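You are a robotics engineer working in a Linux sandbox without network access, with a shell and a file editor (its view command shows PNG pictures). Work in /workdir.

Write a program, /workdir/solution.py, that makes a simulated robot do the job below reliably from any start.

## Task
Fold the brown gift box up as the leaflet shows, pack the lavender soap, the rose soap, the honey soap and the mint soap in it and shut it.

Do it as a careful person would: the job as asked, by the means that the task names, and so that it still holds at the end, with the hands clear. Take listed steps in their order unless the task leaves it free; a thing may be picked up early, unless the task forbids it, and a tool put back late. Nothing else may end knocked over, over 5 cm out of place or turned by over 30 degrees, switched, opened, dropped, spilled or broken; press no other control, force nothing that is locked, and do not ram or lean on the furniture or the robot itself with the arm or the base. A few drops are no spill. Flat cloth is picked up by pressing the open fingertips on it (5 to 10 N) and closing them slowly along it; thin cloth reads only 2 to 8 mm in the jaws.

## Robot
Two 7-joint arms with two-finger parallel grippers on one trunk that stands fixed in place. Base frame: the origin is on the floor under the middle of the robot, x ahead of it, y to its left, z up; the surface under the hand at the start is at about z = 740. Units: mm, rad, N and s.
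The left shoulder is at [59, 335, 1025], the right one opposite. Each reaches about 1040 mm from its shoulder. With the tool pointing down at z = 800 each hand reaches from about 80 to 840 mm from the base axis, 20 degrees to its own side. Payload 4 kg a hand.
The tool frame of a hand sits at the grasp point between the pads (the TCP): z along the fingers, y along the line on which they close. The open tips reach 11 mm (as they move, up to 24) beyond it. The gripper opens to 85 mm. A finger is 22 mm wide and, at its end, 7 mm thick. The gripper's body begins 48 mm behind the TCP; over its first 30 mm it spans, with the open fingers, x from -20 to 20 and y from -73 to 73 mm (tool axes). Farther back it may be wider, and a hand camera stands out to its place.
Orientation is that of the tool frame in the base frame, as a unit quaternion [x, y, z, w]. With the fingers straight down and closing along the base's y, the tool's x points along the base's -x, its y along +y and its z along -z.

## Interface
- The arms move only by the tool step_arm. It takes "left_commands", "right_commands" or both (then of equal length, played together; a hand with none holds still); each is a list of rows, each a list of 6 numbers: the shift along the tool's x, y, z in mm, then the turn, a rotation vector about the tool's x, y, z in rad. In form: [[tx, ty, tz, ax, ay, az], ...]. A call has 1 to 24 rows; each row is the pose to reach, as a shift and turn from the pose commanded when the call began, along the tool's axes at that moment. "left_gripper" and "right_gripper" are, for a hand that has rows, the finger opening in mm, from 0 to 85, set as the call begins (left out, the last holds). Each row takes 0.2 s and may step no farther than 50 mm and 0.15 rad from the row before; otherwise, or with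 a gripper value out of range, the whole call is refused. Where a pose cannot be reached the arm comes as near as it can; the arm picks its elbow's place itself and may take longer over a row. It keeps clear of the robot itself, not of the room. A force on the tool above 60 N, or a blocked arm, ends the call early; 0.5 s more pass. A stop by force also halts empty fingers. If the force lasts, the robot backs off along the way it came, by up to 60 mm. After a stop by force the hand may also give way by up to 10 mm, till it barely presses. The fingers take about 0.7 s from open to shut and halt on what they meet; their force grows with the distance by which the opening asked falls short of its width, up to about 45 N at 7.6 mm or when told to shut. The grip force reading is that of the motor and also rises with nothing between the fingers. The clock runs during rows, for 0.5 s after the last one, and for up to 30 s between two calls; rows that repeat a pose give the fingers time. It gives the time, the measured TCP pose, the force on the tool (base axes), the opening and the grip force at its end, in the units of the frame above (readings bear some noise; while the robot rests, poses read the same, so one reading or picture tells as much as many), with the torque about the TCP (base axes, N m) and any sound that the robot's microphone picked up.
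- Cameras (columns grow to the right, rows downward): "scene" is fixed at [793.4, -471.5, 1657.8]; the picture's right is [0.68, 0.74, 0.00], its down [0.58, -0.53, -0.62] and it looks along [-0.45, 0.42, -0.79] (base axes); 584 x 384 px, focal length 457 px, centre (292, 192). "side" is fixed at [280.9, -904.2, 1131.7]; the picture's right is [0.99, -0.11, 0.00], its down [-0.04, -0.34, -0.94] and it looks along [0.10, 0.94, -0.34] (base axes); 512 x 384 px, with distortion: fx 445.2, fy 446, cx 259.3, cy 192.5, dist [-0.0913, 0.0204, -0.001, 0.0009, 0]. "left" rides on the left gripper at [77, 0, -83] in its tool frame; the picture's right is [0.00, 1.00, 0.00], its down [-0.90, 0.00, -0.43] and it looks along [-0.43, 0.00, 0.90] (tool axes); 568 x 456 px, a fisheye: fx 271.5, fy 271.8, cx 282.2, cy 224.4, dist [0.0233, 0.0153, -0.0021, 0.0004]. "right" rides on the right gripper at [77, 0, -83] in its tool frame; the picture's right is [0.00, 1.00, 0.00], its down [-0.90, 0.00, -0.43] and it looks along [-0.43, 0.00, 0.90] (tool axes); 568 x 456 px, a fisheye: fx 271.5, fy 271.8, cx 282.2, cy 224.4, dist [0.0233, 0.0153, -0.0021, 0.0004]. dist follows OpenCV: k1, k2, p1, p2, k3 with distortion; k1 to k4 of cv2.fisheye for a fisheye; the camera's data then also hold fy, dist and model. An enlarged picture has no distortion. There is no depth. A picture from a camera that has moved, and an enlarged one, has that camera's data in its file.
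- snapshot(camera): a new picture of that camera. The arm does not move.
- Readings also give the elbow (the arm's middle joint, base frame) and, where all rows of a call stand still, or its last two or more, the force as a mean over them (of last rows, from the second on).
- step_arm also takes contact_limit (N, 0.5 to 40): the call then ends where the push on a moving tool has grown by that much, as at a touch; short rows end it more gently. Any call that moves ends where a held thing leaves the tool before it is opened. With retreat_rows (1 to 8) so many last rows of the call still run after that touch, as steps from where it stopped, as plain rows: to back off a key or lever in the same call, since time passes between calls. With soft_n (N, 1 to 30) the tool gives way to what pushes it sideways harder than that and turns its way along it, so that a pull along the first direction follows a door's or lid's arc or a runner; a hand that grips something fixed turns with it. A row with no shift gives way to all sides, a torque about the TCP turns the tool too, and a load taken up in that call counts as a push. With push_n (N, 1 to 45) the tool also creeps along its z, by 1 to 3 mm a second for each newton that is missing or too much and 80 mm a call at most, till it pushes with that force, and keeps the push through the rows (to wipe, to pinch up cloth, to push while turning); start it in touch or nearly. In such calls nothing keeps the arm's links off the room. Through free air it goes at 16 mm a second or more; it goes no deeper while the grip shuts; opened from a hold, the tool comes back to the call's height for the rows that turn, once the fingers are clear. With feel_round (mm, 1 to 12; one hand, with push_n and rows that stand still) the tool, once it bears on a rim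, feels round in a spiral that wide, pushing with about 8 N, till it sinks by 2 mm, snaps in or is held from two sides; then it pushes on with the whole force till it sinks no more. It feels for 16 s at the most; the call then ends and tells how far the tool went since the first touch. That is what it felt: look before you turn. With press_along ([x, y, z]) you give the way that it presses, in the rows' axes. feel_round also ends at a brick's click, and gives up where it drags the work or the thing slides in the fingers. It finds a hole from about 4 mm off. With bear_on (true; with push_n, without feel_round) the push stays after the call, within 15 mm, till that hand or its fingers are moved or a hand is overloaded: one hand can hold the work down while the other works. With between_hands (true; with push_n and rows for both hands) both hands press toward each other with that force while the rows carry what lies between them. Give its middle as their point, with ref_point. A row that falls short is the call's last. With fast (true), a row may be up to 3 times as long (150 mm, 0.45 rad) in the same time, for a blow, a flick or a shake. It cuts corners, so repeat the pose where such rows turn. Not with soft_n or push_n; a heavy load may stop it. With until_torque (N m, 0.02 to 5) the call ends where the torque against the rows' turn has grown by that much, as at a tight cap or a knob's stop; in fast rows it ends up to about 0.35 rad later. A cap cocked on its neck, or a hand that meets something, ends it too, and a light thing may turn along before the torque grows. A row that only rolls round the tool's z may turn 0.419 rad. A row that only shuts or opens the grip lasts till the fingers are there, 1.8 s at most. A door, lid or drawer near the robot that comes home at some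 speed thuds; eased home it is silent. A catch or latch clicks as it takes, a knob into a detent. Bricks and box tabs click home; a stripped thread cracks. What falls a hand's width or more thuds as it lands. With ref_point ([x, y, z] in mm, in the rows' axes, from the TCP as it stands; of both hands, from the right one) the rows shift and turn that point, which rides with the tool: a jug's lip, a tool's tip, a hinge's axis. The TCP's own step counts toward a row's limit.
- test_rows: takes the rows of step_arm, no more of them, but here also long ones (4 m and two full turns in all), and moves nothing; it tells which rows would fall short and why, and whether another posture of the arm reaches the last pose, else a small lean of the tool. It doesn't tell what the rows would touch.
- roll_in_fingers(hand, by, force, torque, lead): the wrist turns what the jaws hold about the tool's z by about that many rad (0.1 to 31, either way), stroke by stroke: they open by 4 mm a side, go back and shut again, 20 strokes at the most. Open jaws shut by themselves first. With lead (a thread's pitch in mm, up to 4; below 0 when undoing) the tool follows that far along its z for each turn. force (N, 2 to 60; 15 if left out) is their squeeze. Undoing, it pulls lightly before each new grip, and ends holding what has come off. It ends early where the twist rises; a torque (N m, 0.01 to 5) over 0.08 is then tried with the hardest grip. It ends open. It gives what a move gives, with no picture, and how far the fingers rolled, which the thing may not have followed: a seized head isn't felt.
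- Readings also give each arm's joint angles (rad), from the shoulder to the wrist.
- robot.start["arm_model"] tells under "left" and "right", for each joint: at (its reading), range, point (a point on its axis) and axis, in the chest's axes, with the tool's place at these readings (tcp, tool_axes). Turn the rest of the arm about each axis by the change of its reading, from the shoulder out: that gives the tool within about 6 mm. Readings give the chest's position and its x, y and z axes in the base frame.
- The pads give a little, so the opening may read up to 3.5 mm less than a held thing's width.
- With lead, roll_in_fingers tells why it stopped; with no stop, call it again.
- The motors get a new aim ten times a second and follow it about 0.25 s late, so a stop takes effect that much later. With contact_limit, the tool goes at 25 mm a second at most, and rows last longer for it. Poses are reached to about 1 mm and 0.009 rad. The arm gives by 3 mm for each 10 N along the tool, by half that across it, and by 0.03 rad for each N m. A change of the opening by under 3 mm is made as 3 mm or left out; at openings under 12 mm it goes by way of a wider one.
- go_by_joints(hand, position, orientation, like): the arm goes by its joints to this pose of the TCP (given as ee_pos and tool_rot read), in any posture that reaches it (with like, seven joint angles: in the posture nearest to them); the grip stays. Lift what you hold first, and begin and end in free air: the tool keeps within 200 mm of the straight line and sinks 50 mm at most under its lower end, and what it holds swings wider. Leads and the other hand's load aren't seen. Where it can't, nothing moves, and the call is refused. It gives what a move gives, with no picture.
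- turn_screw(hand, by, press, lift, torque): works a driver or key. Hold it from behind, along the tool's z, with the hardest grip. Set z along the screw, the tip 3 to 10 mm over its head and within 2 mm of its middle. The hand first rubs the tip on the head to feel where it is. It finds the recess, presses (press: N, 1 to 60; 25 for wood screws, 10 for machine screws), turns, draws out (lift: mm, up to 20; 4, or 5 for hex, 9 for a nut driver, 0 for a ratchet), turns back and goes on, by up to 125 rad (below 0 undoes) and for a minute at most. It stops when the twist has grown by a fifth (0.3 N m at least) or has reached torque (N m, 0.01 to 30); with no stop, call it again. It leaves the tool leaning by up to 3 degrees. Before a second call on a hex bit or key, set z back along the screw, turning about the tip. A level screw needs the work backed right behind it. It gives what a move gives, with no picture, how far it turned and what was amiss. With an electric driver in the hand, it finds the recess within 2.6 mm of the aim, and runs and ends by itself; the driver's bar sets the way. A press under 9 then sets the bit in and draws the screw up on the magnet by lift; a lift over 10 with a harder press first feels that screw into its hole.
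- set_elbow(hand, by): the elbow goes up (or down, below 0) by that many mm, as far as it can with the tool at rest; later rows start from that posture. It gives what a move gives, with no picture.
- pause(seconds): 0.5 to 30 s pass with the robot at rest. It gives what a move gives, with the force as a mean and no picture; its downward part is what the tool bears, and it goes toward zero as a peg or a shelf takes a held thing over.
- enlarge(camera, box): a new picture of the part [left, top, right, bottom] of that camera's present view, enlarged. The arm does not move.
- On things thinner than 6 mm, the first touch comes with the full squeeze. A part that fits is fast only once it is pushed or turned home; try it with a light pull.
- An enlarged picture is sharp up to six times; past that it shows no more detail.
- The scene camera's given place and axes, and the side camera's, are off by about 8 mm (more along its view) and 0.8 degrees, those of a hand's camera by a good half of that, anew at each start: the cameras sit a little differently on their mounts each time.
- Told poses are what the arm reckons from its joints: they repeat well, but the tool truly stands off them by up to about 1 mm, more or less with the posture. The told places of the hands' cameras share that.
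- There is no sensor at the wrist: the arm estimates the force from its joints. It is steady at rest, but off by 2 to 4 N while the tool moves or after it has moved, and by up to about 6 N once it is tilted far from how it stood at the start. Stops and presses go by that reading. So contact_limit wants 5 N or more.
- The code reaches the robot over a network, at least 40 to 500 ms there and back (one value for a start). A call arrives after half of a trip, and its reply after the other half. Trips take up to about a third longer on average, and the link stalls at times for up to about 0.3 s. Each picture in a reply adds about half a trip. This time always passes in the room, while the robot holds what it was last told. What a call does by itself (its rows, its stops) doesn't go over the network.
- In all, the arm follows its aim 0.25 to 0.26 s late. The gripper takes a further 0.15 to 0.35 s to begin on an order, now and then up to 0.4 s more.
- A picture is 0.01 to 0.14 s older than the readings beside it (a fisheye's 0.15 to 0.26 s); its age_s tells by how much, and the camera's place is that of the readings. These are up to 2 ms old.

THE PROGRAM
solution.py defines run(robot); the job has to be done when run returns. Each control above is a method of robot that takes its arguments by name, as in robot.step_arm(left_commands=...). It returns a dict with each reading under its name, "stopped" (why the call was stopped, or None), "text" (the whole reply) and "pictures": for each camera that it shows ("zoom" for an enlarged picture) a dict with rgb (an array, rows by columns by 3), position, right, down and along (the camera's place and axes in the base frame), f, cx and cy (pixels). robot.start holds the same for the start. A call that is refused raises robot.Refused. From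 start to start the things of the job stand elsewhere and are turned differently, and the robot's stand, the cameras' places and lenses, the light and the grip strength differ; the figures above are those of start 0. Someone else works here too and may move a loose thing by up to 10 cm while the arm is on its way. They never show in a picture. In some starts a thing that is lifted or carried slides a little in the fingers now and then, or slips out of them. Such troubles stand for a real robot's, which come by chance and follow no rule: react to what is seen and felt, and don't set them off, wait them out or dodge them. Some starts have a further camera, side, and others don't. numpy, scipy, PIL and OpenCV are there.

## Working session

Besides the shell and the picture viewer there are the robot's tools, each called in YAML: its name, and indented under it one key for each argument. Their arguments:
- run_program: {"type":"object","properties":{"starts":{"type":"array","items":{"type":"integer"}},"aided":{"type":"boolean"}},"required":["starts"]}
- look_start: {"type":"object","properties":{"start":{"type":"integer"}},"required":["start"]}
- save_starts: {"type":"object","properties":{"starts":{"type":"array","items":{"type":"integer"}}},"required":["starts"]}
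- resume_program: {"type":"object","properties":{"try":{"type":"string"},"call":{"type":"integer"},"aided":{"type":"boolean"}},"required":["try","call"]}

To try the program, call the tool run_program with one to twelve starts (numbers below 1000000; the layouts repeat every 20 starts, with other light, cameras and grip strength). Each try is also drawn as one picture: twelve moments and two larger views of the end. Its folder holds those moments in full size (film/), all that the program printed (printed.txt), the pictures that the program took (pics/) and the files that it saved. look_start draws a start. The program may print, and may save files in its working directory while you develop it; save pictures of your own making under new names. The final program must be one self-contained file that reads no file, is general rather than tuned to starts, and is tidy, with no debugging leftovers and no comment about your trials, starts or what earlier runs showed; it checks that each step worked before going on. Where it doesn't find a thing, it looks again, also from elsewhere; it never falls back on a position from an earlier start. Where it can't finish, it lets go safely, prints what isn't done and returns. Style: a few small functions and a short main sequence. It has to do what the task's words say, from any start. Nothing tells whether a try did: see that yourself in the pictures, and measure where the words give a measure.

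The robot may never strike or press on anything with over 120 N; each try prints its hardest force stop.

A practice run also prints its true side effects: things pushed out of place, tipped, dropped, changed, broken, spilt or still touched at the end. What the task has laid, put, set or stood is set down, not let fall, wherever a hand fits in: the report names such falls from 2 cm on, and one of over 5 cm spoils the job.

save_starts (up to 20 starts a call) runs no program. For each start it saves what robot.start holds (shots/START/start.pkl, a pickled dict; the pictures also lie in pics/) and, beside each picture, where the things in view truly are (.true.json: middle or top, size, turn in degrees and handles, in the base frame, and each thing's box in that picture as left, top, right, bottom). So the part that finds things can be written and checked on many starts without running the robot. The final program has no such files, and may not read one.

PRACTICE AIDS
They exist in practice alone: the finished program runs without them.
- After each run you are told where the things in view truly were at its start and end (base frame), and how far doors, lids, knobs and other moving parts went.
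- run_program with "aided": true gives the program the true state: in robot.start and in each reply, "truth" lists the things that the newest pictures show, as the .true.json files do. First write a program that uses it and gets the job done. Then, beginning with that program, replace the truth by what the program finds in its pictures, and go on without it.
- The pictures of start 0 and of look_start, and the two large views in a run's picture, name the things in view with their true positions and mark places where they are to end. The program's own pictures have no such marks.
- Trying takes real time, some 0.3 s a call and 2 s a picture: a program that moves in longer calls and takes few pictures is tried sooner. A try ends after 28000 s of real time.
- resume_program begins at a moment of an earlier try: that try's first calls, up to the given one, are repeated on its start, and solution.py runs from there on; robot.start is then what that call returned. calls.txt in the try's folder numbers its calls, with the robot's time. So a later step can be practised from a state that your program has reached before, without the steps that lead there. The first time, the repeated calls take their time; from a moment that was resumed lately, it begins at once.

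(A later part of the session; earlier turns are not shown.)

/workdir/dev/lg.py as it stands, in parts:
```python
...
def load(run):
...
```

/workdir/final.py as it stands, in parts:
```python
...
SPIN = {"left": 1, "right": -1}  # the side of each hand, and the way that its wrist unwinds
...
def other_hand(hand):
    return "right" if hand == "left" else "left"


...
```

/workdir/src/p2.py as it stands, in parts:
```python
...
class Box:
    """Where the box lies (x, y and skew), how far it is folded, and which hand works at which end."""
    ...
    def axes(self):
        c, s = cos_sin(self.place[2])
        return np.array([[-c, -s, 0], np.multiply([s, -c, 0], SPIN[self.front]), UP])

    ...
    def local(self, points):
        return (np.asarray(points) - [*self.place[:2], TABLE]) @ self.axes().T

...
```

View /workdir/pics/t.png

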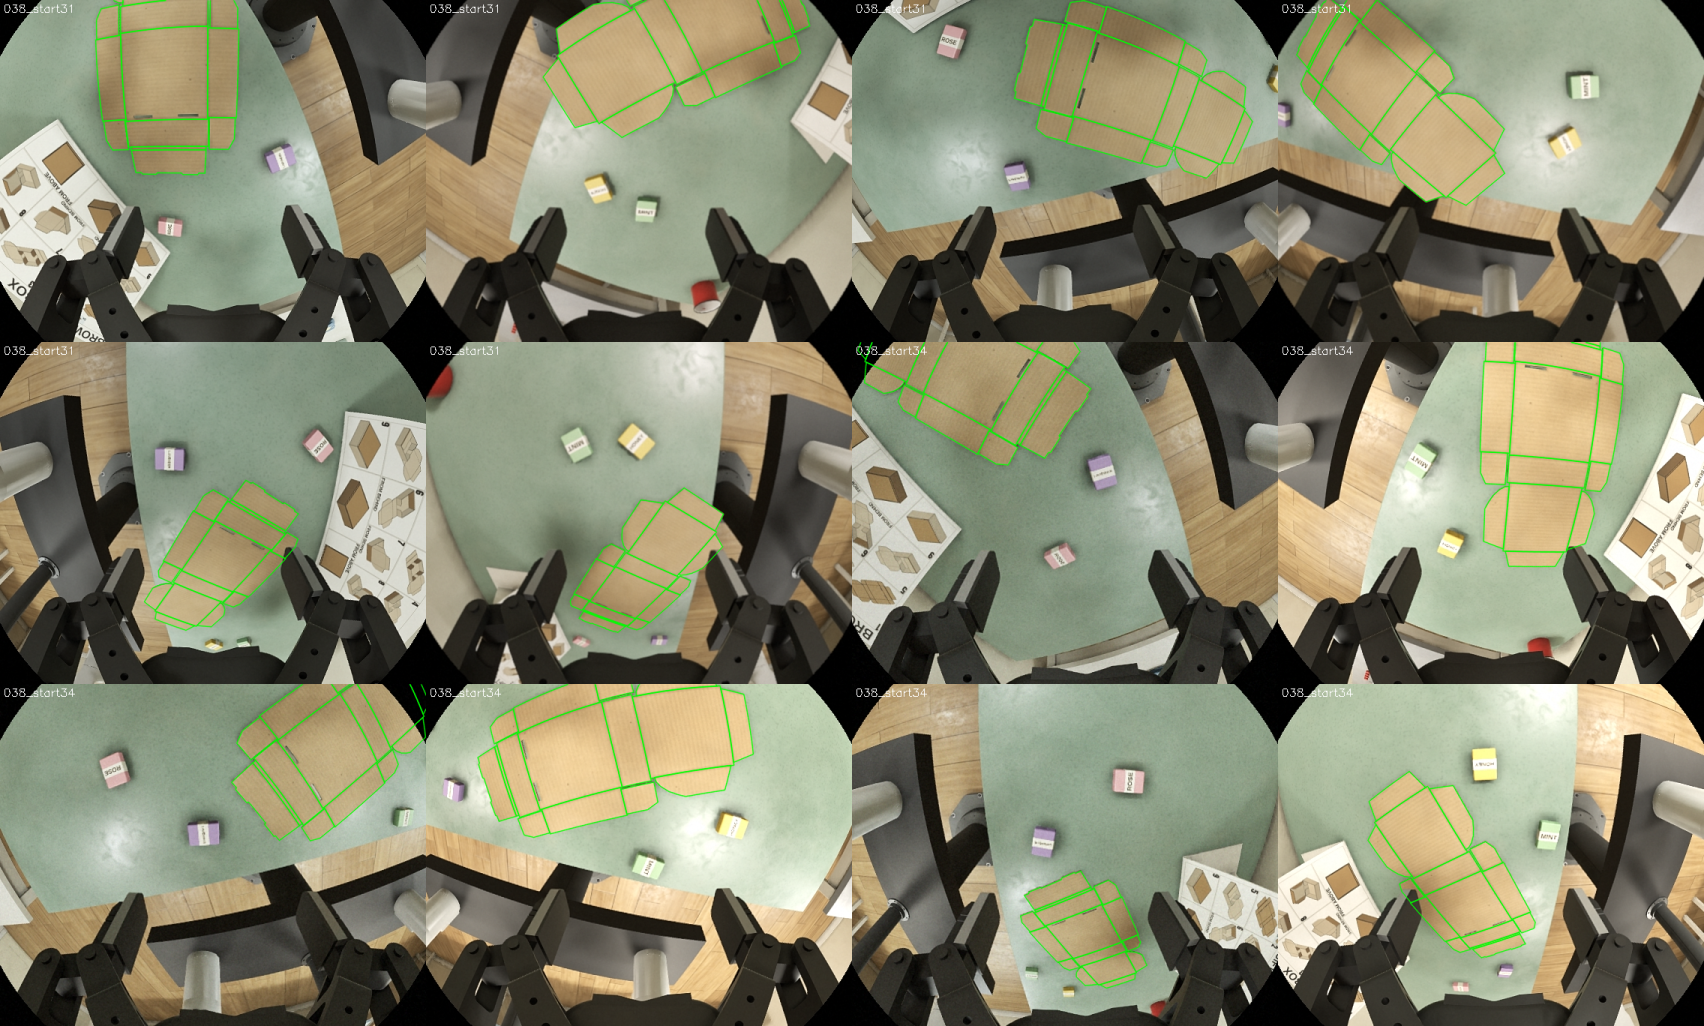

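```bash
cd /workdir && python dev/lg.py 038_start32; cat dev/l2.py; python dev/lg.py 038_start30 | head -16
```

```text
0 0s   | 536 161 -25 err
15 0s survey  | 536 161 -25 err
73 130s clear_way  | 536 161 -25 err
74 132s withdraw  | 536 161 -25 err
96 176s clear_way  | 536 161 -25 err
127 0s fold_side  | 541 159 -25 err [-1.  -0.6 -0.5]
128 240s withdraw  | 541 159 -25 err
160 0s fold_side Rs=78 | 548 155 -26 err [-1.   0.4  0.4]
    168 slide:617 left hand out of reach, approached as far as the arm can: row 12 (row 12: joint 1, 7 at its end (1 is at the shoulder); short by 8.0 mm and 0.035 rad)
    169 slide:617 left hand out of reach, approached as far as the arm can: row 1 (row 1: joint 1, 7 at its end (1 is at the shoulder); short by 7.0 mm and 0.0 rad)
174 0s slide  | 474 150 -4 err [-0.4 -0.6  0.4]
175 325s withdraw  | 474 150 -4 err
188 0s slide  | 459 38 0 err [-0.6 -0.9 -0.1]
216 0s fold_side Ls=7 | 458 36 0 err [-0.7 -0.5  0.2]
217 414s withdraw  | 458 36 0 err
245 0s fold_side Ls=79 | 456 34 0 err [-0.7 -0.4  0.2]
266 0s fold_ear  | 457 34 0 err [-1.1 -0.6  0.2]
267 508s withdraw  | 457 34 0 err
288 0s fold_ear  | 457 33 0 err [-1.2 -0.6  0.3]
289 544s withdraw  | 457 33 0 err
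310 0s fold_ear  | 457 32 0 err [-0.9 -0.5  0.5]
311 580s withdraw  | 457 32 0 err
335 0s fold_ear  | 458 32 0 err [-1.2 -0.6  0.4]
336 619s withdraw  | 458 32 0 err
360 0s fold_ear  | 458 31 0 err [-0.5 -1.1  0.4]
361 657s withdraw  | 458 31 0 err
left [(1, np.float64(-0.01), 'slide:617'), (7, np.float64(-0.01), 'slide:617')]
right []
"""l2.py RUN a-b : fingertip (measured and aimed) in the TRUE box frame"""
import sys; sys.path.insert(0,'dev'); from lg import *
exec(''.join(open(f'src/p{i}.py').read() for i in(1,2)))
L=load(sys.argv[1]); a,b=map(int,sys.argv[2].split('-')); np.set_printoptions(precision=1,suppress=True,linewidth=200); last=dict(L[a-1]['q'])
for i in range(a,min(b+1,len(L)-1)):
    e=L[i]
    if e['call']=='snapshot': continue
    box=Box(e['box'][0],e['place']); out=[]
    for h in (box.front,box.back):
        p=np.array(e[h+'_ee_pos']); R=Rotation.from_quat(e[h+'_tool_rot']); tip=p+R.apply([0,0,tip_reach(e[h+'_finger_gap'])])
        aim=np.array(L[i+1]['aim'][h]); ta=aim[:3]+rotation(h,aim).apply([0,0,tip_reach(e[h+'_finger_gap'])])
        if tip[2]<830: out+=['F' if h==box.front else 'B',box.local(tip),'d',(ta-tip)@box.axes().T,'f',(np.array(e[h+'_ft_force'])@box.axes().T).round().astype(int)]+([f"g{e[h+'_finger_gap']:.0f}"] if e[h+'_finger_gap']>.5 else [])
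    print(line(i,e,last),*(['tilt',e['tilt']] if e.get('tilt') else []),*out,*extra(e))
0 0s   | 571 63 -22 err
16 0s survey  | 571 63 -22 err
48 77s clear_way  | 571 63 -22 err
79 0s fold_side  | 577 62 -23 err [ 0.3 -1.4  0.3]
80 136s withdraw  | 577 62 -23 err
111 0s fold_side  | 583 60 -23 err [ 0.3 -0.8  0.3]
112 193s withdraw  | 583 60 -23 err
143 0s fold_side  | 588 59 -23 err [ 0.9 -1.5 -0.2]
144 249s withdraw  | 588 59 -23 err
176 0s fold_side Rs=4 | 595 57 -23 err [ 0.9 -1.5  0.5]
177 304s withdraw  | 595 57 -23 err
208 0s fold_side Rs=79 | 598 55 -23 err [ 0.8 -1.2  0.5]
221 0s slide  | 460 38 0 err [ 0.5 -1.  -0.4]
252 0s fold_side Ls=79 | 458 38 -1 err [-0.7  0.5 -0.1]
332 0s fold_ear Rs=76 Ls=76 Rfe=68 Lfe=69 Rbe=100 Lbe=102 | 461 38 -1 err [ 1.2 -1.6  0.5]
    359 fold_front:690 heard: click, click
```

```bash
cd /workdir && python dev/lg.py 038_start25;  python dev/lg.py 038_start22; for s in 38 36 35; do python dev/lg.py 038_start$s | tail -2; done
```

```text
0 0s   | 415 -32 0 err
16 0s survey  | 415 -32 0 err
32 52s clear_way  | 415 -32 0 err
66 0s fold_side  | 419 -32 0 err [ 1.   1.8 -0.6]
67 116s withdraw  | 419 -32 0 err
99 0s fold_side Rs=79 | 425 -33 -2 err [ 0.6  1.7 -0.5]
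112 0s slide  | 449 44 0 err [0.6 1.8 0.2]
142 0s fold_side Ls=79 | 447 43 -1 err [-0.4  0.7 -0.2]
222 0s fold_ear Rs=77 Ls=76 Rfe=68 Lfe=71 Rbe=101 Lbe=99 | 451 43 0 err [ 1.7  1.6 -0.6]
    249 fold_front:690 heard: click, click
256 0s fold_front Rs=90 Ls=89 Rfe=90 Lfe=90 fw=89 top=87 in=92 | 452 46 -1 err [-0.4  0.5 -0.7]
279 478s fold_back_wall  | 454 46 -1 err [ 0.7 -0.  -0.1]
305 518s fold_flap flap=48 | 455 46 -1 err [ 0.4  0.8 -0.5]
367 628s fold_wing bw=2 Rw=95 Lw=97 | 458 45 -1 err [-0.5 -0.4 -0.6]
381 650s pack_soaps  | 458 45 -1 err [ 1.6  1.2 -0.4]
382 651s withdraw  | 458 45 -1 err
489 0s pack_soaps  | 458 45 -1 err [ 1.9  1.3 -0.4]
526 0s shut_lid Rbe=90 Lbe=90 bw=88 lid=94 flap=86 | 461 54 -1 err [ 1.8  2.2 -0.5]
528 930s spread_hands  | 461 54 -1 err
left [(4, np.float64(0.13), 'touch:148')]
right [(4, np.float64(0.08), 'crease:549')]
0 0s   | 564 49 -10 err
15 0s survey  | 564 49 -10 err
47 77s clear_way  | 564 49 -10 err
79 0s fold_side Rs=78 | 569 48 -10 err [ 1.1  0.8 -0.5]
92 0s slide  | 511 -5 0 err [ 1.2  0.8 -0.5]
123 0s fold_side Ls=78 | 509 -6 -1 err [-0.5  1.5 -0.3]
203 0s fold_ear Rs=76 Ls=76 Rfe=68 Lfe=71 Rbe=101 Lbe=100 | 513 -6 0 err [1.4 1.5 0.4]
    230 fold_front:690 heard: click, click
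237 0s fold_front Rs=89 Ls=89 Rfe=90 Lfe=90 fw=89 top=86 in=93 | 516 -6 0 err [-0.2  1.2 -0.2]
252 0s fold_back_wall  | 517 -12 0 err [ 0.1  0.9 -0.1]
255 441s withdraw  | 517 -12 0 err
278 497s fold_back_wall  | 516 -11 0 err [0.4 0.6 0.2]
305 539s fold_flap flap=48 | 519 -10 0 err [ 0.2  1.4 -0.2]
368 656s fold_wing bw=3 Rw=95 Lw=96 | 521 -11 0 err [ 0.   0.5 -0.3]
    382 pick_soap:914 stopped in row 4 (left hand): the held thing left the tool; the commanded pose is now the measured one
386 688s pack_soaps  | 521 -11 0 err [ 1.9  0.6 -0.4]
387 689s withdraw  | 521 -11 0 err
471 0s pack_soaps  | 521 -11 0 err [ 2.1  1.  -0.4]
508 0s shut_lid Rbe=90 Lbe=90 bw=88 lid=94 flap=86 | 523 -2 0 err [ 1.9  1.1 -0.4]
510 938s spread_hands  | 523 -2 0 err
left []
right [(4, np.float64(0.2), 'fold_front:668')]
left [(4, np.float64(0.1), 'fold_ear:635')]
right [(4, np.float64(0.02), 'crease:549')]
left [(4, np.float64(0.13), 'fold_ear:635')]
right [(4, np.float64(0.03), 'crease:549')]
left []
right [(4, np.float64(0.07), 'crease:549')]
```

```bash
cd /workdir && python dev/l2.py 038_start32 245-266; echo; python dev/l2.py 038_start32 189-216;  echo; python dev/l2.py 038_start32 160-173
```

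```text
246 473s stand_by:497 
247 474s hold:508 
248 476s hold:509  F [ -0.8 -12.2  11.4] d [1.1 0.3 0.6] f [-1  0  1]
249 477s hold:510  F [ -0.7 -12.1   7. ] d [  1.    0.2 -15. ] f [ 5 -6 35]
250 478s hold:511  F [ -0.8 -12.1   7. ] d [  1.1   0.2 -15.2] f [ 5 -6 35]
251 480s locate:482  F [  0.2 -12.    7. ] d [  1.1   0.1 -15.2] f [ 5 -6 35]
252 482s locate:483  F [  0.2 -12.    7. ] d [  1.1   0.1 -15.2] f [ 5 -6 35]
254 485s fold_ear:635  F [  0.1 -11.9   7. ] d [  1.2  -0.  -15.2] f [ 5 -6 34] B [-118.9   53.6   18.2] d [ 1.2 58.4 -0.2] f [ 0 -1  1]
255 486s fold_ear:636 Ls=86 F [  0.1 -11.9   7. ] d [  1.2  -0.  -15.2] f [ 5 -6 34] B [-95.2  54.1  17.9] d [ 0.6 58.   0.1] f [-2  1  1]
256 487s fold_ear:637 Ls=130 F [  0.1 -11.9   7. ] d [  1.2  -0.  -15.2] f [ 5 -6 34] B [-96.7  53.4  21. ] d [ 2.  58.7 -0.9] f [-3  0  2] g70
257 490s fold_ear:638 Ls=135 F [  0.1 -11.8   7. ] d [  1.2  -0.1 -15.2] f [ 5 -6 34] B [-83.3   4.5  21.5] d [ 0.7 57.6 -1.1] f [-1  2  3] g71
258 491s fold_ear:640 Ls=119 F [ -0.  -11.8   7. ] d [  1.3  -0.1 -15.2] f [ 5 -6 34] B [-75.9   2.9  18.3] d [ 1.8 59.3 -0.3] f [-3 -2  1] g9
259 497s fold_ear:641  F [ -0.  -11.7   7. ] d [  1.3  -0.2 -15.2] f [ 5 -5 34] B [-76.    3.1  18.1] d [ 1.9 59.1 -0.1] f [-3 -2  1] g9
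260 498s fold_ear:642 Ls=131 F [ -0.  -11.6   7. ] d [  1.3  -0.3 -15.2] f [ 5 -5 34] B [-81.    3.8  20.2] d [ 1.4 58.4 -0.1] f [-2  0  2] g40
261 500s fold_ear:643 Ls=80 F [ -0.1 -11.6   7. ] d [  1.4  -0.3 -15.2] f [ 5 -5 34]
262 502s let_go:520  F [  0.5 -12.6  21.6] d [0.9 0.7 0.2] f [-1  0  0]
263 503s let_go:521 
264 505s locate:482 
265 506s locate:483 

189 355s stand_by:497 
190 358s hold:508 
191 360s hold:509  F [  0.2 -11.8  11.4] d [ 0.5 -0.3  0.6] f [0 0 2]
192 361s hold:510  F [ -0.3 -12.8   7. ] d [  1.    0.7 -15. ] f [ 7 -7 35]
193 362s hold:511  F [ -0.4 -12.8   7. ] d [  1.1   0.7 -15. ] f [ 7 -6 35]
194 364s locate:482  F [ -0.4 -12.7   7. ] d [  1.1   0.6 -15. ] f [ 7 -7 35]
195 365s locate:483  F [ -0.5 -12.7   7. ] d [  1.2   0.6 -15. ] f [ 7 -6 35]
197 368s fold_side:567  F [ -0.6 -12.7   7. ] d [  1.3   0.6 -15. ] f [ 7 -6 35]
198 370s pry:528  F [ -0.6 -12.6   7. ] d [  1.2   0.4 -15. ] f [ 7 -6 35] B [-116.4  -59.8   16.2] d [-0.3 60.3 -1.4] f [ 0 -1  0] g40
199 371s pry:529  F [ -0.6 -12.6   7. ] d [  1.2   0.4 -15. ] f [ 7 -6 35] B [-118.   -58.6    2.5] d [ 1.3 59.1 -3.4] f [0 0 6] g40
200 373s pry:531  F [ -0.1 -12.7   6.6] d [  0.7  -0.5 -14.6] f [13 -5 32] B [-106.   -57.1    5.3] d [11.3 56.6 -6.3] f [-23  -5   2] g39
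201 375s pry:535  F [ -0.2 -12.2   6.9] d [ -6.2  -3.9 -14.9] f [23 -1 28] B [-98.3 -53.6  34.9] d [15.9 50.1  3.1] f [-31  -2 -10] g36
202 378s pry:536  F [ -0.4 -12.2   6.8] d [ -4.   -3.9 -14.8] f [12 -1 34] B [-128.7  -62.    75. ] d [ 0.  58.5 -0.7] f [-1 -1 -1] g40
203 380s pry:537  F [ -0.6 -12.2   6.8] d [ -3.8  -3.9 -14.8] f [11 -1 34]
204 383s locate:482  F [  0.2 -12.2   6.8] d [ -3.6  -3.9 -14.8] f [11 -1 34]
205 384s locate:483  F [  0.1 -12.2   6.8] d [ -3.5  -3.9 -14.8] f [11 -1 34]
207 386s fold_side:571  F [  0.  -12.1   6.8] d [ -3.4  -4.  -14.8] f [11 -1 34]
208 389s crease:549  F [ -0.1 -12.2   6.8] d [ -3.3  -3.9 -14.8] f [10 -1 34] B [-146.5  -13.3    2.6] d [ 0.9 59.2 -0.9] f [-2  0  4]
209 393s crease:550 Ls=7 F [ -0.3 -12.2   6.8] d [ -3.1  -3.9 -14.8] f [10 -1 34] B [-53.2 -13.5  30.9] d [ 0.4 59.2  0.2] f [-1  0  0]
210 402s crease:552  F [  0.3 -12.2   6.9] d [ -2.7  -3.9 -14.9] f [10 -1 34] B [-52.5 -13.1  30.7] d [ 0.7 58.8  0.4] f [-2  0  0]
211 406s crease:553  F [  0.2 -12.2   6.9] d [ -2.6  -3.9 -14.9] f [ 9 -1 34]
212 407s let_go:520  F [ -1.6 -14.2  21.7] d [1.3 0.1 0.3] f [ 0 -1  2]
213 409s let_go:521 
214 411s locate:482 
215 412s locate:483 

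161 304s stand_by:497 
162 306s locate:482 
163 307s locate:483 
165 309s slide:613 
166 311s slide:614  F [81.7  0.9 26.5] d [-0.2 -0.5 -0.6] f [0 1 2] g44
167 313s grip_side:580 Rs=82 F [79.6 -0.5 24.5] d [-0.4  0.  -0.6] f [0 1 3] g3
168 316s slide:617  F [80.3 -1.  25.3] d [0. 0. 0.] f [-2  0  1] g3 left hand out of reach, approached as far as the arm can: row 12 (row 12: joint 1, 7 at its end (1 is at the shoulder); short by 8.0 mm and 0.035 rad)
169 317s slide:617  F [79.9 -0.4 26.2] d [0. 0. 0.] f [-1  0  0] g3 left hand out of reach, approached as far as the arm can: row 1 (row 1: joint 1, 7 at its end (1 is at the shoulder); short by 7.0 mm and 0.0 rad)
170 319s release_side:586 Rs=79 F [80.4 -0.4 26.9] d [ 0.6  0.  -0.1] f [-1  0  1] g30
171 321s release_side:587 
172 323s locate:482 
173 324s locate:483 
```

```bash
cd /workdir && python dev/l2.py 038_start32 98-126; echo; python dev/l2.py 038_start30 50-78;  echo; python dev/l2.py 038_start30 182-207
```

```text
98 182s hold:508 
99 185s hold:509  B [ 0.1 13.  12. ] d [0.2 0.1 0. ] f [-1  0  0]
100 186s hold:510  B [ 0.7 11.9  6.8] d [  0.6   1.6 -14.8] f [ 2  6 21]
101 188s hold:511  B [ 0.8 12.5  6.7] d [  0.9   2.4 -21.5] f [ 3 10 31]
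102 189s locate:482  B [ 0.7 12.2  6.7] d [  1.    2.7 -21.5] f [ 3  9 31]
103 191s locate:483  B [ 0.3 12.9  6.7] d [  1.    2.9 -21.5] f [ 3  9 31]
105 193s fold_side:567  B [ 0.2 12.4  6.8] d [  1.1   3.4 -21.6] f [ 3  9 31]
106 195s pry:528  F [118.2   1.5  14.4] d [-0.2 -0.3  0.4] f [ 0 -1  1] g40 B [ 1.  12.6  6.8] d [  1.2   3.6 -21.6] f [ 3  8 30]
107 196s pry:529  F [118.4   1.4   3.1] d [-0.4 -0.1 -1.3] f [-1  0  6] g40 B [ 0.9 12.5  6.8] d [  1.3   3.7 -21.6] f [ 3  7 30]
108 198s pry:531  F [105.7   1.8   2.7] d [-8.8 -0.1 -0.6] f [14 -2 11] g42 B [ 0.7 12.5  6.9] d [  2.4   4.2 -21.7] f [ 1  6 29]
109 199s pry:531  F [106.    2.2   2.6] d [-10.3   0.3  -0.5] f [14 -3 10] g42 B [ 1.1 12.9  6.7] d [  3.8   4.6 -21.5] f [ 0  5 29]
110 200s pry:531  F [105.9   1.9   2.5] d [-10.9   0.5  -0.4] f [16 -2 10] g42 B [ 1.5 12.8  6.9] d [  5.7   4.7 -21.7] f [-1  5 28]
111 201s pry:531  F [105.5   1.6   2.6] d [-11.2   0.8  -0.4] f [18 -2 10] g43 B [ 2.2 12.2  6.9] d [  7.2   5.1 -21.7] f [-2  4 28]
112 203s pry:535  F [79.5  2.1 40.6] d [-0.1  0.1  0.6] f [-1 -1  2] g40 B [ 4.5 12.   6.9] d [  9.4   5.2 -21.7] f [-4  3 25]
113 206s pry:536  F [135.9   2.9  74.4] d [ 0.4  0.3 -0.1] f [-1 -2  0] g40 B [ 4.2 12.8  6.9] d [  9.3   5.3 -21.7] f [-3  3 25]
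114 207s pry:537  B [ 4.3 12.7  6.9] d [  9.2   5.4 -21.7] f [-3  3 25]
115 210s locate:482  B [ 4.3 12.7  6.9] d [  9.1   5.4 -21.7] f [-3  3 25]
116 211s locate:483  B [ 4.3 12.7  6.9] d [  9.1   5.4 -21.7] f [-3  3 25]
118 213s fold_side:571  B [ 4.4 12.7  6.9] d [  9.1   5.5 -21.7] f [-3  3 25]
119 216s crease:549  F [146.5 -35.5   1.9] d [ 0.2  0.3 -0.3] f [ 0 -1  1] B [ 4.5 12.6  6.9] d [  8.9   5.5 -21.7] f [-3  3 25]
120 220s crease:550  F [ 52.6 -34.8  31.1] d [ 0.4 -0.2 -0. ] f [0 0 1] B [ 3.8 12.2  6.9] d [  8.8   5.6 -21.7] f [-3  3 25]
121 229s crease:552  F [ 53.2 -34.   31.5] d [ 0.4  0.  -0.5] f [ 0 -1  1] B [ 3.8 11.9  7. ] d [  8.4   6.  -21.8] f [-3  3 25]
122 232s crease:553  B [ 3.9 11.9  7. ] d [  8.3   6.1 -21.8] f [-3  3 25]
123 234s let_go:520  B [ 6.4 13.2 15.3] d [-0.7  0.3 -0.1] f [-1  0 -1]
124 236s let_go:521 
125 238s locate:482 
126 239s locate:483 

50 83s hold:508 
51 85s hold:509  B [ 0.1 11.9 11.5] d [-0.3  0.1  0.5] f [0 1 1]
52 86s hold:510  B [-0.2 11.8  6.8] d [  0.6   1.5 -14.8] f [ 5  9 24]
53 87s hold:511  B [ 0.  12.5  6.7] d [  0.9   2.1 -20.4] f [ 6 11 31]
54 89s locate:482  B [-0.1 12.5  7.3] d [  1.    2.1 -20.9] f [ 5 11 33]
55 90s locate:483  B [-0.2 12.5  7.3] d [  1.1   2.2 -20.9] f [ 5 10 32]
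57 92s fold_side:567  B [-0.3 12.2  7.3] d [  1.2   2.4 -20.9] f [ 4 10 32]
58 93s pry:528  F [116.7   0.4  14.6] d [-0.3  0.6  0.1] f [-1  0  1] g40 B [-0.4 12.1  7.3] d [  1.3   2.6 -20.9] f [ 4  9 32]
59 95s pry:529  F [116.4   0.7   3.3] d [ 0.   0.3 -1.6] f [0 0 4] g40 B [-0.5 12.   7.3] d [  1.4   2.6 -20.9] f [ 4  9 32]
60 96s pry:531  F [106.3   1.3   3. ] d [-7.8  0.3 -0.9] f [13 -1  7] g42 B [ 0.8 11.6  6.7] d [  4.2   3.6 -20.3] f [ 2  7 29]
61 97s pry:531  F [105.9   1.3   3. ] d [-9.4  0.7 -0.9] f [15 -2  8] g42 B [ 0.6 11.9  6.9] d [  5.3   3.7 -20.5] f [ 0  5 28]
62 98s pry:531  F [104.8   1.8   2.4] d [-10.4   0.5  -0.2] f [17 -2  8] g43 B [ 0.2 12.2  6.7] d [  6.6   3.8 -20.4] f [-2  4 27]
63 99s pry:531  F [105.3   1.5   2.6] d [-11.7   0.7  -0.4] f [19 -2 10] g43 B [ 1.3 11.8  7. ] d [  7.8   4.  -20.7] f [-2  5 27]
64 101s pry:535  F [78.7  2.7 40.4] d [0.  0.5 0.7] f [ 1  1 -1] g40 B [ 3.4 11.7  6.8] d [  9.9   3.9 -20.5] f [-4  5 27]
65 104s pry:536  F [136.    4.   74.3] d [-0.   0.1  0. ] f [ 0  0 -1] g40 B [ 3.4 11.6  6.8] d [  9.8   4.  -20.5] f [-4  4 27]
66 105s pry:537  B [ 3.1 12.6  6.8] d [  9.8   4.  -20.5] f [-4  5 27]
67 107s locate:482  B [ 3.2 12.5  6.8] d [  9.7   4.1 -20.5] f [-4  5 27]
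68 108s locate:483  B [ 3.2 12.5  6.8] d [  9.7   4.1 -20.5] f [-4  5 27]
70 110s fold_side:571  B [ 3.2 12.5  6.8] d [  9.7   4.1 -20.5] f [-4  5 26]
71 112s crease:549  F [146.4 -34.4   1. ] d [-0.7  0.6  0.6] f [0 0 1] B [ 3.3 12.5  6.8] d [  9.6   4.1 -20.5] f [-4  5 27]
72 116s crease:550  F [ 52.5 -34.4  30.4] d [0.3 0.6 0.6] f [ 1 -1  2] B [ 3.4 12.4  6.8] d [  9.5   4.2 -20.5] f [-4  4 27]
73 125s crease:552  F [ 52.5 -34.3  30.6] d [0.3 0.5 0.4] f [ 1 -1  2] B [ 3.5 12.3  6.8] d [  9.4   4.3 -20.5] f [-4  4 27]
74 128s crease:553  B [ 3.5 12.1  6.9] d [  9.4   4.5 -20.6] f [-4  4 27]
75 130s let_go:520  B [ 5.3 13.4 16.2] d [0.2 0.  0.2] f [ 1  0 -1]
76 131s let_go:521 
77 134s locate:482 
78 135s locate:483 

182 310s hold:511  B [-0.8 12.4  6.8] d [  0.9   2.3 -20.9] f [ 5 11 30]
183 311s locate:482  B [-0.9 12.2  6.8] d [  0.9   2.4 -20.9] f [ 5 10 30]
184 312s locate:483  B [-0.9 12.1  6.8] d [  0.9   2.5 -20.9] f [ 5 11 30]
186 315s fold_side:567  B [-0.2 12.2  6.8] d [  1.2   2.9 -20.9] f [ 5 11 30]
187 317s pry:528  F [116.8   0.1  14.4] d [0.  0.4 0.4] f [ 0 -1  1] g40 B [-0.6 12.   6.9] d [  1.5   3.  -21. ] f [ 5 10 30]
188 318s pry:529  F [116.5  -0.5   3.3] d [ 0.4  1.  -1.5] f [ 0 -2  5] g40 B [-0.6 11.9  6.9] d [  1.6   3.1 -21. ] f [ 4 10 30]
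189 320s pry:531  F [105.5   0.7   2.7] d [-7.9  1.1 -0.6] f [13 -1  8] g42 B [-0.1 11.9  6.7] d [  3.8   4.3 -20.7] f [ 3  8 28]
190 320s pry:531  F [105.7   0.6   2.8] d [-7.9  1.4 -0.6] f [14 -2  9] g43 B [ 0.4 11.9  6.9] d [  6.5   4.6 -21. ] f [ 0  5 27]
191 322s pry:531  F [105.2   0.5   2.5] d [-10.3   1.5  -0.3] f [17 -3 10] g43 B [ 0.2 11.8  6.9] d [  6.7   4.7 -21. ] f [ 0  5 27]
192 322s pry:531  F [104.8   0.3   2.4] d [-10.7   1.7  -0.1] f [18 -3 11] g44 B [ 0.7 11.8  6.8] d [  8.4   4.5 -20.9] f [-2  4 25]
193 324s pry:535 Rs=62 F [80.5  1.3 40.5] d [-2.6  1.   0.8] f [7 0 2] g41 B [ 2.  11.9  6.7] d [ 10.2   4.7 -20.8] f [-3  4 25]
194 328s pry:536 Rs=28 F [134.9   1.   73.6] d [-0.6  0.6  0.7] f [ 0 -1  0] g40 B [ 1.3 11.5  6.7] d [ 10.    4.7 -20.8] f [-3  4 25]
195 329s pry:537  B [ 1.3 11.5  6.7] d [ 10.    4.7 -20.8] f [-3  5 25]
196 331s locate:482  B [ 1.  11.5  6.7] d [ 10.    4.9 -20.8] f [-3  4 25]
197 332s locate:483  B [ 1.2 11.4  6.7] d [  9.9   5.  -20.8] f [-3  4 25]
199 334s fold_side:571  B [ 1.2 11.4  6.7] d [  9.8   5.  -20.8] f [-3  4 25]
200 338s crease:549  F [145.8 -34.6   1.7] d [-0.2  1.  -0.1] f [0 0 2] B [ 1.3 11.3  6.7] d [  9.8   5.1 -20.8] f [-3  4 25]
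201 342s crease:550 Rs=133 F [ 54.  -34.3  31.5] d [-1.7  0.9 -0.5] f [5 1 2] B [ 0.9 12.3  6.7] d [  9.7   5.  -20.8] f [-3  4 25]
202 350s crease:552  F [ 53.9 -34.5  31.4] d [-1.6  1.  -0.4] f [4 1 2] B [ 1.  12.1  6.7] d [  9.6   5.2 -20.8] f [-3  4 25]
203 354s crease:553 Rs=79 B [ 1.  12.1  6.7] d [  9.6   5.2 -20.8] f [-3  4 25]
204 356s let_go:520  B [ 3.7 12.2 15.8] d [-0.7  0.5  0.1] f [-1  0  0]
205 357s let_go:521 
206 359s locate:482 
207 360s locate:483 
```

```bash
cd /workdir && cat > dev/l3.py <<'E'
import sys; sys.path.insert(0,'dev'); from lg import *
exec(''.join(open(f'src/p{i}.py').read() for i in(1,2)))
import os
np.set_printoptions(precision=1,suppress=True,linewidth=200)
rows=[]
for run in [os.path.basename(d) for a in sys.argv[1:] for d in sorted(glob.glob(f'runs/{a}*'))]:
    L=load(run)
    P=[i for i,e in enumerate(L) if e['where'].startswith('pry')]
    for i in [i for i in P if i+1 not in P]:
        j=i
        while j-1 in P: j-=1
        e=L[i-3]; box=Box(e['box'][0],e['place']); A=box.axes().T
        h=max(SPIN,key=lambda h:np.linalg.norm(np.subtract(L[i][h+'_ee_pos'],e[h+'_ee_pos'])))
        tip=box.local(e[h+'_ee_pos']); kind=e['step'][5:]+('' if 'flap' in e['step'] else ' near' if tip[0]>0 else ' far')
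        ch={k:(L[i-2]['q'][k],v) for k,v in L[i]['q'].items() if abs(v-e['q'].get(k,0))>8}
        f0=np.array(L[j][h+'_ft_force'])@A; f=np.array(e[h+'_ft_force'])@A; g=np.array(e[other_hand(h)+'_ft_force'])@A; g0=np.array(L[j][other_hand(h)+'_ft_force'])@A
        rows.append((kind,bool(ch),run[2:].replace('_start','/'),i-j-4,f'f {f[0]:.0f} {f[1]:.0f} {f[2]:.0f}',f'hold {g0[2]:.0f}>{g[2]:.0f} lat {g[0]-g0[0]:.0f}',f"slid {np.linalg.norm(L[i]['place'][:2]-L[j]['place'][:2]):.0f}",*[f'{a}>{b}' for a,b in ch.values()]))
for r in sorted(rows): print(*r)
E
python dev/l3.py 037 038; python - <<'E'
import sys; sys.path.insert(0,'/workdir/dev')
from lg import *
np.set_printoptions(precision=2,suppress=True,linewidth=200)
L=load('038_start32'); print(np.array(L[0]['arm_model']['left']['range']).T)
for i in (14,40,96,106,120,140,162,165,167,168,171,178,182,186,192):
    e=L[i]
    if 'left_joint angles' in e: print(i,e['where'],np.array(e['left_joint angles']),np.array(e['left_ee_pos']).round(),np.array(e['left_elbow']).round(),np.array(L[i+1]['aim']['left'][3:]).round())
E
```

```text
flap True 7/27 1 f 2 19 8 hold 32>32 lat 0 slid 0 66>31
flap True 7/28 1 f 4 19 7 hold 33>33 lat -0 slid 0 65>31
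flap True 7/37 1 f 2 23 6 hold 32>32 lat 0 slid 1 69>33
flap True 7/39 1 f -2 20 7 hold 34>34 lat 0 slid 0 69>33
flap True 8/22 2 f 1 19 6 hold 30>31 lat 0 slid 3 70>33
flap True 8/25 1 f -0 21 9 hold 34>34 lat -0 slid 1 68>31
flap True 8/30 1 f 2 22 6 hold 31>31 lat -0 slid 1 70>33
flap True 8/35 1 f 0 24 6 hold 33>32 lat -0 slid 1 67>31
flap True 8/36 1 f -1 20 9 hold 33>33 lat -0 slid 0 66>31
flap True 8/38 1 f -1 19 8 hold 34>34 lat -0 slid 0 66>31
side far False 8/32 1 f -23 -5 2 hold 35>32 lat 6 slid 6
side far False 8/32 1 f -24 -6 1 hold 36>35 lat 7 slid 7
side far False 8/38 7 f -4 -1 7 hold 36>37 lat 3 slid 5
side far True 7/27 3 f -20 -2 -0 hold 36>36 lat 2 slid 2 59>27
side far True 7/28 4 f -19 -0 -1 hold 35>35 lat 2 slid 2 59>27
side far True 7/37 4 f -20 2 -0 hold 34>34 lat 2 slid 4 59>27
side far True 7/39 3 f -18 -1 1 hold 35>36 lat 1 slid 1 58>27
side far True 8/22 4 f -18 -3 -1 hold 35>35 lat 2 slid 4 58>26
side far True 8/25 3 f -19 0 0 hold 34>34 lat 2 slid 3 58>25
side far True 8/30 4 f -20 -1 -0 hold 35>36 lat 2 slid 4 61>27
side far True 8/35 3 f -18 -1 1 hold 36>37 lat 1 slid 2 58>26
side far True 8/36 3 f -18 -2 1 hold 34>35 lat 1 slid 2 58>26
side near False 8/25 7 f 4 -0 8 hold 34>33 lat -9 slid 8
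side near False 8/30 4 f 18 -3 10 hold 30>28 lat -6 slid 11
side near False 8/30 4 f 18 -4 11 hold 30>26 lat -7 slid 13
side near False 8/30 4 f 19 -2 10 hold 32>27 lat -6 slid 12
side near False 8/30 5 f 20 -1 12 hold 30>27 lat -10 slid 16
side near False 8/32 4 f 18 -2 10 hold 30>28 lat -5 slid 11
side near True 7/27 6 f 18 2 8 hold 30>25 lat -11 slid 15 57>26
side near True 7/28 3 f 19 1 8 hold 37>34 lat -4 slid 6 54>24
side near True 7/37 4 f 19 3 10 hold 38>34 lat -5 slid 9 56>25
side near True 7/39 7 f 16 3 8 hold 34>26 lat -14 slid 18 56>25
side near True 8/22 5 f 18 -2 11 hold 33>27 lat -10 slid 13 53>23
side near True 8/25 5 f 18 -2 7 hold 37>30 lat -7 slid 13 53>23
side near True 8/30 4 f 18 -3 11 hold 30>25 lat -7 slid 10 62>28
side near True 8/32 5 f 18 -2 11 hold 30>25 lat -6 slid 15 53>23
side near True 8/35 5 f 19 -2 10 hold 34>28 lat -6 slid 12 54>23
side near True 8/36 7 f 18 1 6 hold 34>28 lat -11 slid 17 55>25
side near True 8/38 4 f 20 1 11 hold 36>34 lat -4 slid 9 53>23
wing far True 7/27 3 f -20 0 -0 hold 33>32 lat 1 slid 2 58>27
wing far True 7/28 3 f -18 2 -1 hold 33>33 lat 2 slid 1 57>26
wing far True 7/37 3 f -21 5 0 hold 31>32 lat 1 slid 2 57>26
wing far True 7/39 3 f -19 1 2 hold 33>34 lat 0 slid 1 59>27
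wing far True 8/22 3 f -19 -1 -2 hold 29>30 lat 1 slid 2 57>26
wing far True 8/25 2 f -20 1 0 hold 34>34 lat 0 slid 1 56>24
wing far True 8/30 3 f -20 2 -1 hold 34>33 lat 1 slid 1 60>27
wing far True 8/35 4 f -20 3 0 hold 32>32 lat 2 slid 2 60>27
wing far True 8/36 3 f -21 1 0 hold 34>34 lat 1 slid 2 58>26
wing far True 8/38 3 f -19 -0 0 hold 35>35 lat 2 slid 1 58>27
wing near True 7/27 5 f 18 2 11 hold 32>26 lat -10 slid 10 50>22
wing near True 7/28 2 f 18 2 8 hold 31>28 lat -5 slid 5 47>20
wing near True 7/37 4 f 17 6 10 hold 32>25 lat -9 slid 10 49>21
wing near True 7/39 5 f 20 1 11 hold 32>26 lat -11 slid 11 50>23
wing near True 8/22 6 f 20 -3 10 hold 28>24 lat -14 slid 10 52>23
wing near True 8/25 6 f 18 3 9 hold 32>25 lat -12 slid 10 51>22
wing near True 8/30 4 f 18 2 8 hold 31>26 lat -10 slid 8 50>21
wing near True 8/35 4 f 19 1 10 hold 31>26 lat -8 slid 8 47>19
wing near True 8/36 4 f 19 2 13 hold 34>28 lat -9 slid 9 48>21
wing near True 8/38 4 f 18 0 10 hold 33>29 lat -9 slid 9 48>20
[[-3.05 -2.2  -3.05  0.03 -3.05 -2.04 -3.05]
 [ 3.05  2.2   3.05  2.53  3.05  2.04  3.05]]
14 look_round:462 [ 2.63 -0.31  2.43  1.59  0.21  1.32 -1.8 ] [ 470.  300. 1040.] [ 176.  376. 1427.] [270.   0.   0.]
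40 pick_soap:910 [ 2.39 -0.96  2.21  1.81  0.98  0.91 -0.69] [517. 398. 772.] [ 320.  552. 1270.] [183.   0.   0.]
96 release_soap:930 [ 2.67 -0.49  2.38  1.94  0.43  0.88 -2.07] [450. 280. 890.] [ 240.  404. 1398.] [270.   0.   0.]
106 pry:528 [ 2.98 -0.65  2.61  2.21  0.94  0.35 -2.28] [428. 213. 777.] [ 312.  354. 1362.] [245.  -3.  -7.]
120 crease:550 [ 2.74 -0.89  2.23  1.82  0.87  0.84 -2.05] [516. 215. 795.] [ 365.  441. 1293.] [244.  -4.  -1.]
140 pry:531 [ 2.89 -0.77  2.43  2.13  1.1   0.51 -2.42] [447. 206. 765.] [ 345.  387. 1330.] [245.  -3.  -7.]
162 locate:482 [ 2.71 -0.85  2.1   1.32  0.72  1.36 -1.71] [604. 273. 935.] [ 350.  448. 1306.] [244.   0.   0.]
165 slide:613 [ 2.7  -0.64  2.11  1.99  0.79  0.79 -2.15] [469. 193. 872.] [ 289.  421. 1366.] [244.  -3.  -7.]
167 grip_side:580 [ 2.85 -0.77  2.33  2.05  1.03  0.6  -2.33] [472. 192. 789.] [ 341.  399. 1330.] [244.  -3.  -7.]
168 slide:617 [ 3.06 -0.66  2.4   2.24  1.14  0.54 -3.06] [391. 162. 789.] [ 316.  333. 1359.] [266.  -1.  -8.]
171 release_side:587 [ 2.77 -0.45  2.    2.15  0.7   0.81 -2.7 ] [376. 158. 900.] [ 231.  382. 1406.] [266.  -1.  -7.]
178 locate:483 [ 2.27 -0.7   1.97  1.78  0.72  1.15 -2.03] [491. 378. 915.] [ 243.  527. 1349.] [266.   0.   0.]
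182 grip_side:580 [ 2.27 -0.7   1.97  1.78  0.72  1.15 -2.03] [491. 378. 915.] [ 243.  527. 1349.] [266.   0.   0.]
186 locate:482 [ 2.5  -0.63  2.    1.87  0.66  1.08 -2.33] [461. 268. 914.] [ 262.  464. 1369.] [270.   0.   0.]
192 hold:510 [ 2.85 -0.98  2.26  1.98  0.78  0.37 -2.56] [459.  61. 769.] [ 396.  415. 1264.] [270. -26.  -0.]
```

```bash
cd /workdir && python dev/l2.py 038_start25 42-53 | cut -c1-170; python - <<'E'
import sys,os; sys.path.insert(0,'/workdir/dev')
from lg import *
np.set_printoptions(precision=2,suppress=True,linewidth=200)
for d in sorted(glob.glob('/workdir/runs/03[678]_*')):
    L=load(os.path.basename(d)); out=[]
    for h in('left','right'):
        J=np.array([e[h+'_joint angles'] for e in L if h+'_joint angles' in e]); out+=[h[0],J[0,:3],'j1',np.array([J[:,0].min(),J[:,0].max()]),'j2min',round(np.abs(J[:,1]).min(),2),'j7',np.array([J[:,6].min(),J[:,6].max()])]
    print(d[-11:],*out)
L=load('038_start38'); P=[i for i,e in enumerate(L) if e['where'].startswith('pry') and e['step']=='fold_side']; print(P)
E
```

```text
42 68s pry:528  F [116.   -1.3  15. ] d [ 0.2  0.5 -0.2] f [0 0 0] g40 B [-1.8 11.7  7.1] d [  1.2   0.2 -16.6] f [ 6  7 34]
43 70s pry:529  F [116.3  -1.1   3.1] d [-0.1  0.3 -1.1] f [0 0 2] g41 B [-1.8 11.7  7.1] d [  1.2   0.2 -16.6] f [ 6  7 34]
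44 71s pry:531  F [104.5  -1.2   3.1] d [-7.2  0.4 -0.7] f [11 -2  4] g43 B [-1.  11.7  7. ] d [  3.4   0.2 -16.5] f [ 2  5 34]
45 72s pry:531  F [104.3  -1.5   3. ] d [-8.   0.7 -0.6] f [11 -1  3] g44 B [-0.1 12.1  7. ] d [  4.6  -0.2 -16.5] f [ 0  5 34]
46 73s pry:531  F [104.6  -1.7   3. ] d [-10.3   0.9  -0.6] f [15 -1  6] g44 B [ 0.4 12.   7. ] d [  5.1  -0.1 -16.5] f [-1  5 33]
47 74s pry:531  F [93.   0.1  5. ] d [ 0.2 -0.3 -3.1] f [1 1 5] g40 B [ 0.5 11.   7. ] d [  6.7   0.1 -16.5] f [-2  5 34]
48 76s pry:531  F [92.9 -0.   5.4] d [-2.7 -0.2 -3.3] f [ 4 -1  8] g42 B [ 0.5 11.   7. ] d [  6.7   0.1 -16.5] f [-3  4 33]
49 76s pry:531  F [90.   0.3  5.5] d [-2.7 -0.6 -3.4] f [ 6 -1  8] g42 B [ 0.6 11.   7. ] d [  6.7   0.1 -16.5] f [-3  4 33]
50 77s pry:531  F [87.1  0.8  5.4] d [-2.8 -1.1 -3.3] f [4 0 8] g42 B [ 0.6 11.   7. ] d [  6.7   0.1 -16.5] f [-3  4 33]
51 80s pry:535  F [64.9 -0.6 40.8] d [ 0.  -0.1  0.5] f [0 0 1] g40 B [ 0.6 10.9  7. ] d [  6.7   0.2 -16.5] f [-3  4 34]
52 82s pry:536  F [131.2  -0.2  74.6] d [-0.   0.7 -0.3] f [0 1 1] g40 B [ 0.6 10.9  7. ] d [  6.6   0.2 -16.5] f [-3  4 34]
53 84s pry:537  B [ 0.7 10.9  7. ] d [  6.5   0.2 -16.5] f [-2  4 34]
/036_start0 l [-0.21  0.41 -0.67] j1 [-0.55  0.83] j2min 0.26 j7 [-2.34  2.68] r [ 0.11  0.59 -0.57] j1 [-0.28  1.31] j2min 0.15 j7 [-2.37  2.48]
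036_start13 l [ 0.2   0.36 -0.46] j1 [-0.23  1.38] j2min 0.17 j7 [-2.24  2.48] r [-0.53  0.57 -1.25] j1 [-0.59  0.79] j2min 0.26 j7 [-2.21  2.44]
/036_start9 l [-0.47  0.59 -1.19] j1 [-0.47  0.87] j2min 0.26 j7 [-2.44  2.42] r [-0.29  0.53 -0.95] j1 [-0.52  0.73] j2min 0.26 j7 [-2.09  2.5 ]
037_start27 l [-0.15  0.46 -0.66] j1 [-0.48  0.89] j2min 0.26 j7 [-2.18  2.62] r [-0.58  0.61 -1.32] j1 [-0.74  1.26] j2min 0.16 j7 [-2.38  2.41]
037_start28 l [ 0.19  0.63 -0.5 ] j1 [-0.43  1.35] j2min 0.17 j7 [-2.36  2.46] r [0.56 0.7  1.23] j1 [-0.3   1.06] j2min 0.03 j7 [-2.48  1.76]
037_start37 l [-0.37  0.41 -0.85] j1 [-0.58  0.79] j2min 0.06 j7 [-2.24  2.67] r [ 0.32  0.39 -0.37] j1 [-0.13  1.49] j2min 0.19 j7 [-2.17  2.46]
037_start39 l [-0.23  0.54 -0.87] j1 [-0.75  1.04] j2min 0.18 j7 [-2.71  2.49] r [-0.34  0.58 -1.06] j1 [-0.6   0.76] j2min 0.22 j7 [-2.24  2.43]
038_start22 l [-0.15  0.36 -0.46] j1 [-0.19  1.15] j2min 0.26 j7 [-2.18  2.81] r [-0.38  0.57 -1.09] j1 [-0.63  0.64] j2min 0.25 j7 [-2.18  2.44]
038_start25 l [ 0.11  0.32 -0.52] j1 [-0.44  1.36] j2min 0.23 j7 [-2.57  2.52] r [0.65 0.49 1.17] j1 [-0.69  1.2 ] j2min 0.16 j7 [-2.63  1.74]
038_start30 l [0.5  0.47 0.84] j1 [-0.44  1.28] j2min 0.26 j7 [-2.77  1.63] r [-0.14  0.55 -0.81] j1 [-0.55  0.81] j2min 0.17 j7 [-2.33  2.49]
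038_start31 l [-0.26  0.58 -0.9 ] j1 [-0.26  0.22] j2min 0.12 j7 [-1.64  2.45] r [ 0.03  0.37 -0.66] j1 [0.03 0.33] j2min 0.12 j7 [-1.62  2.44]
038_start32 l [ 2.38 -0.84  1.44] j1 [2.16 3.07] j2min 0.31 j7 [-3.06  2.18] r [ 0.27  0.37 -0.4 ] j1 [-0.14  1.41] j2min 0.28 j7 [-2.49  2.48]
038_start34 l [-0.12  0.6  -0.78] j1 [-0.12  0.27] j2min 0.12 j7 [-1.63  2.44] r [-0.37  0.55 -0.97] j1 [-0.37  0.2 ] j2min 0.12 j7 [-1.65  2.48]
038_start35 l [-0.12  0.47 -0.65] j1 [-0.52  1.18] j2min 0.26 j7 [-2.29  2.61] r [-0.49  0.54 -1.19] j1 [-0.7  0.7] j2min 0.16 j7 [-2.71  2.48]
038_start36 l [ 0.12  0.59 -0.58] j1 [-0.56  1.31] j2min 0.25 j7 [-2.5   2.48] r [0.68 0.47 1.17] j1 [-1.23  0.86] j2min 0.13 j7 [-2.77  1.75]
038_start38 l [-0.28  0.4  -0.69] j1 [-0.62  0.91] j2min 0.1 j7 [-2.18  2.71] r [ 0.02  0.58 -0.69] j1 [-0.65  1.48] j2min 0.1 j7 [-2.54  2.46]
[73, 74, 75, 76, 77, 78, 79, 80, 81, 117, 118, 119, 120, 121, 122, 123, 124, 125, 126, 127, 128]
```

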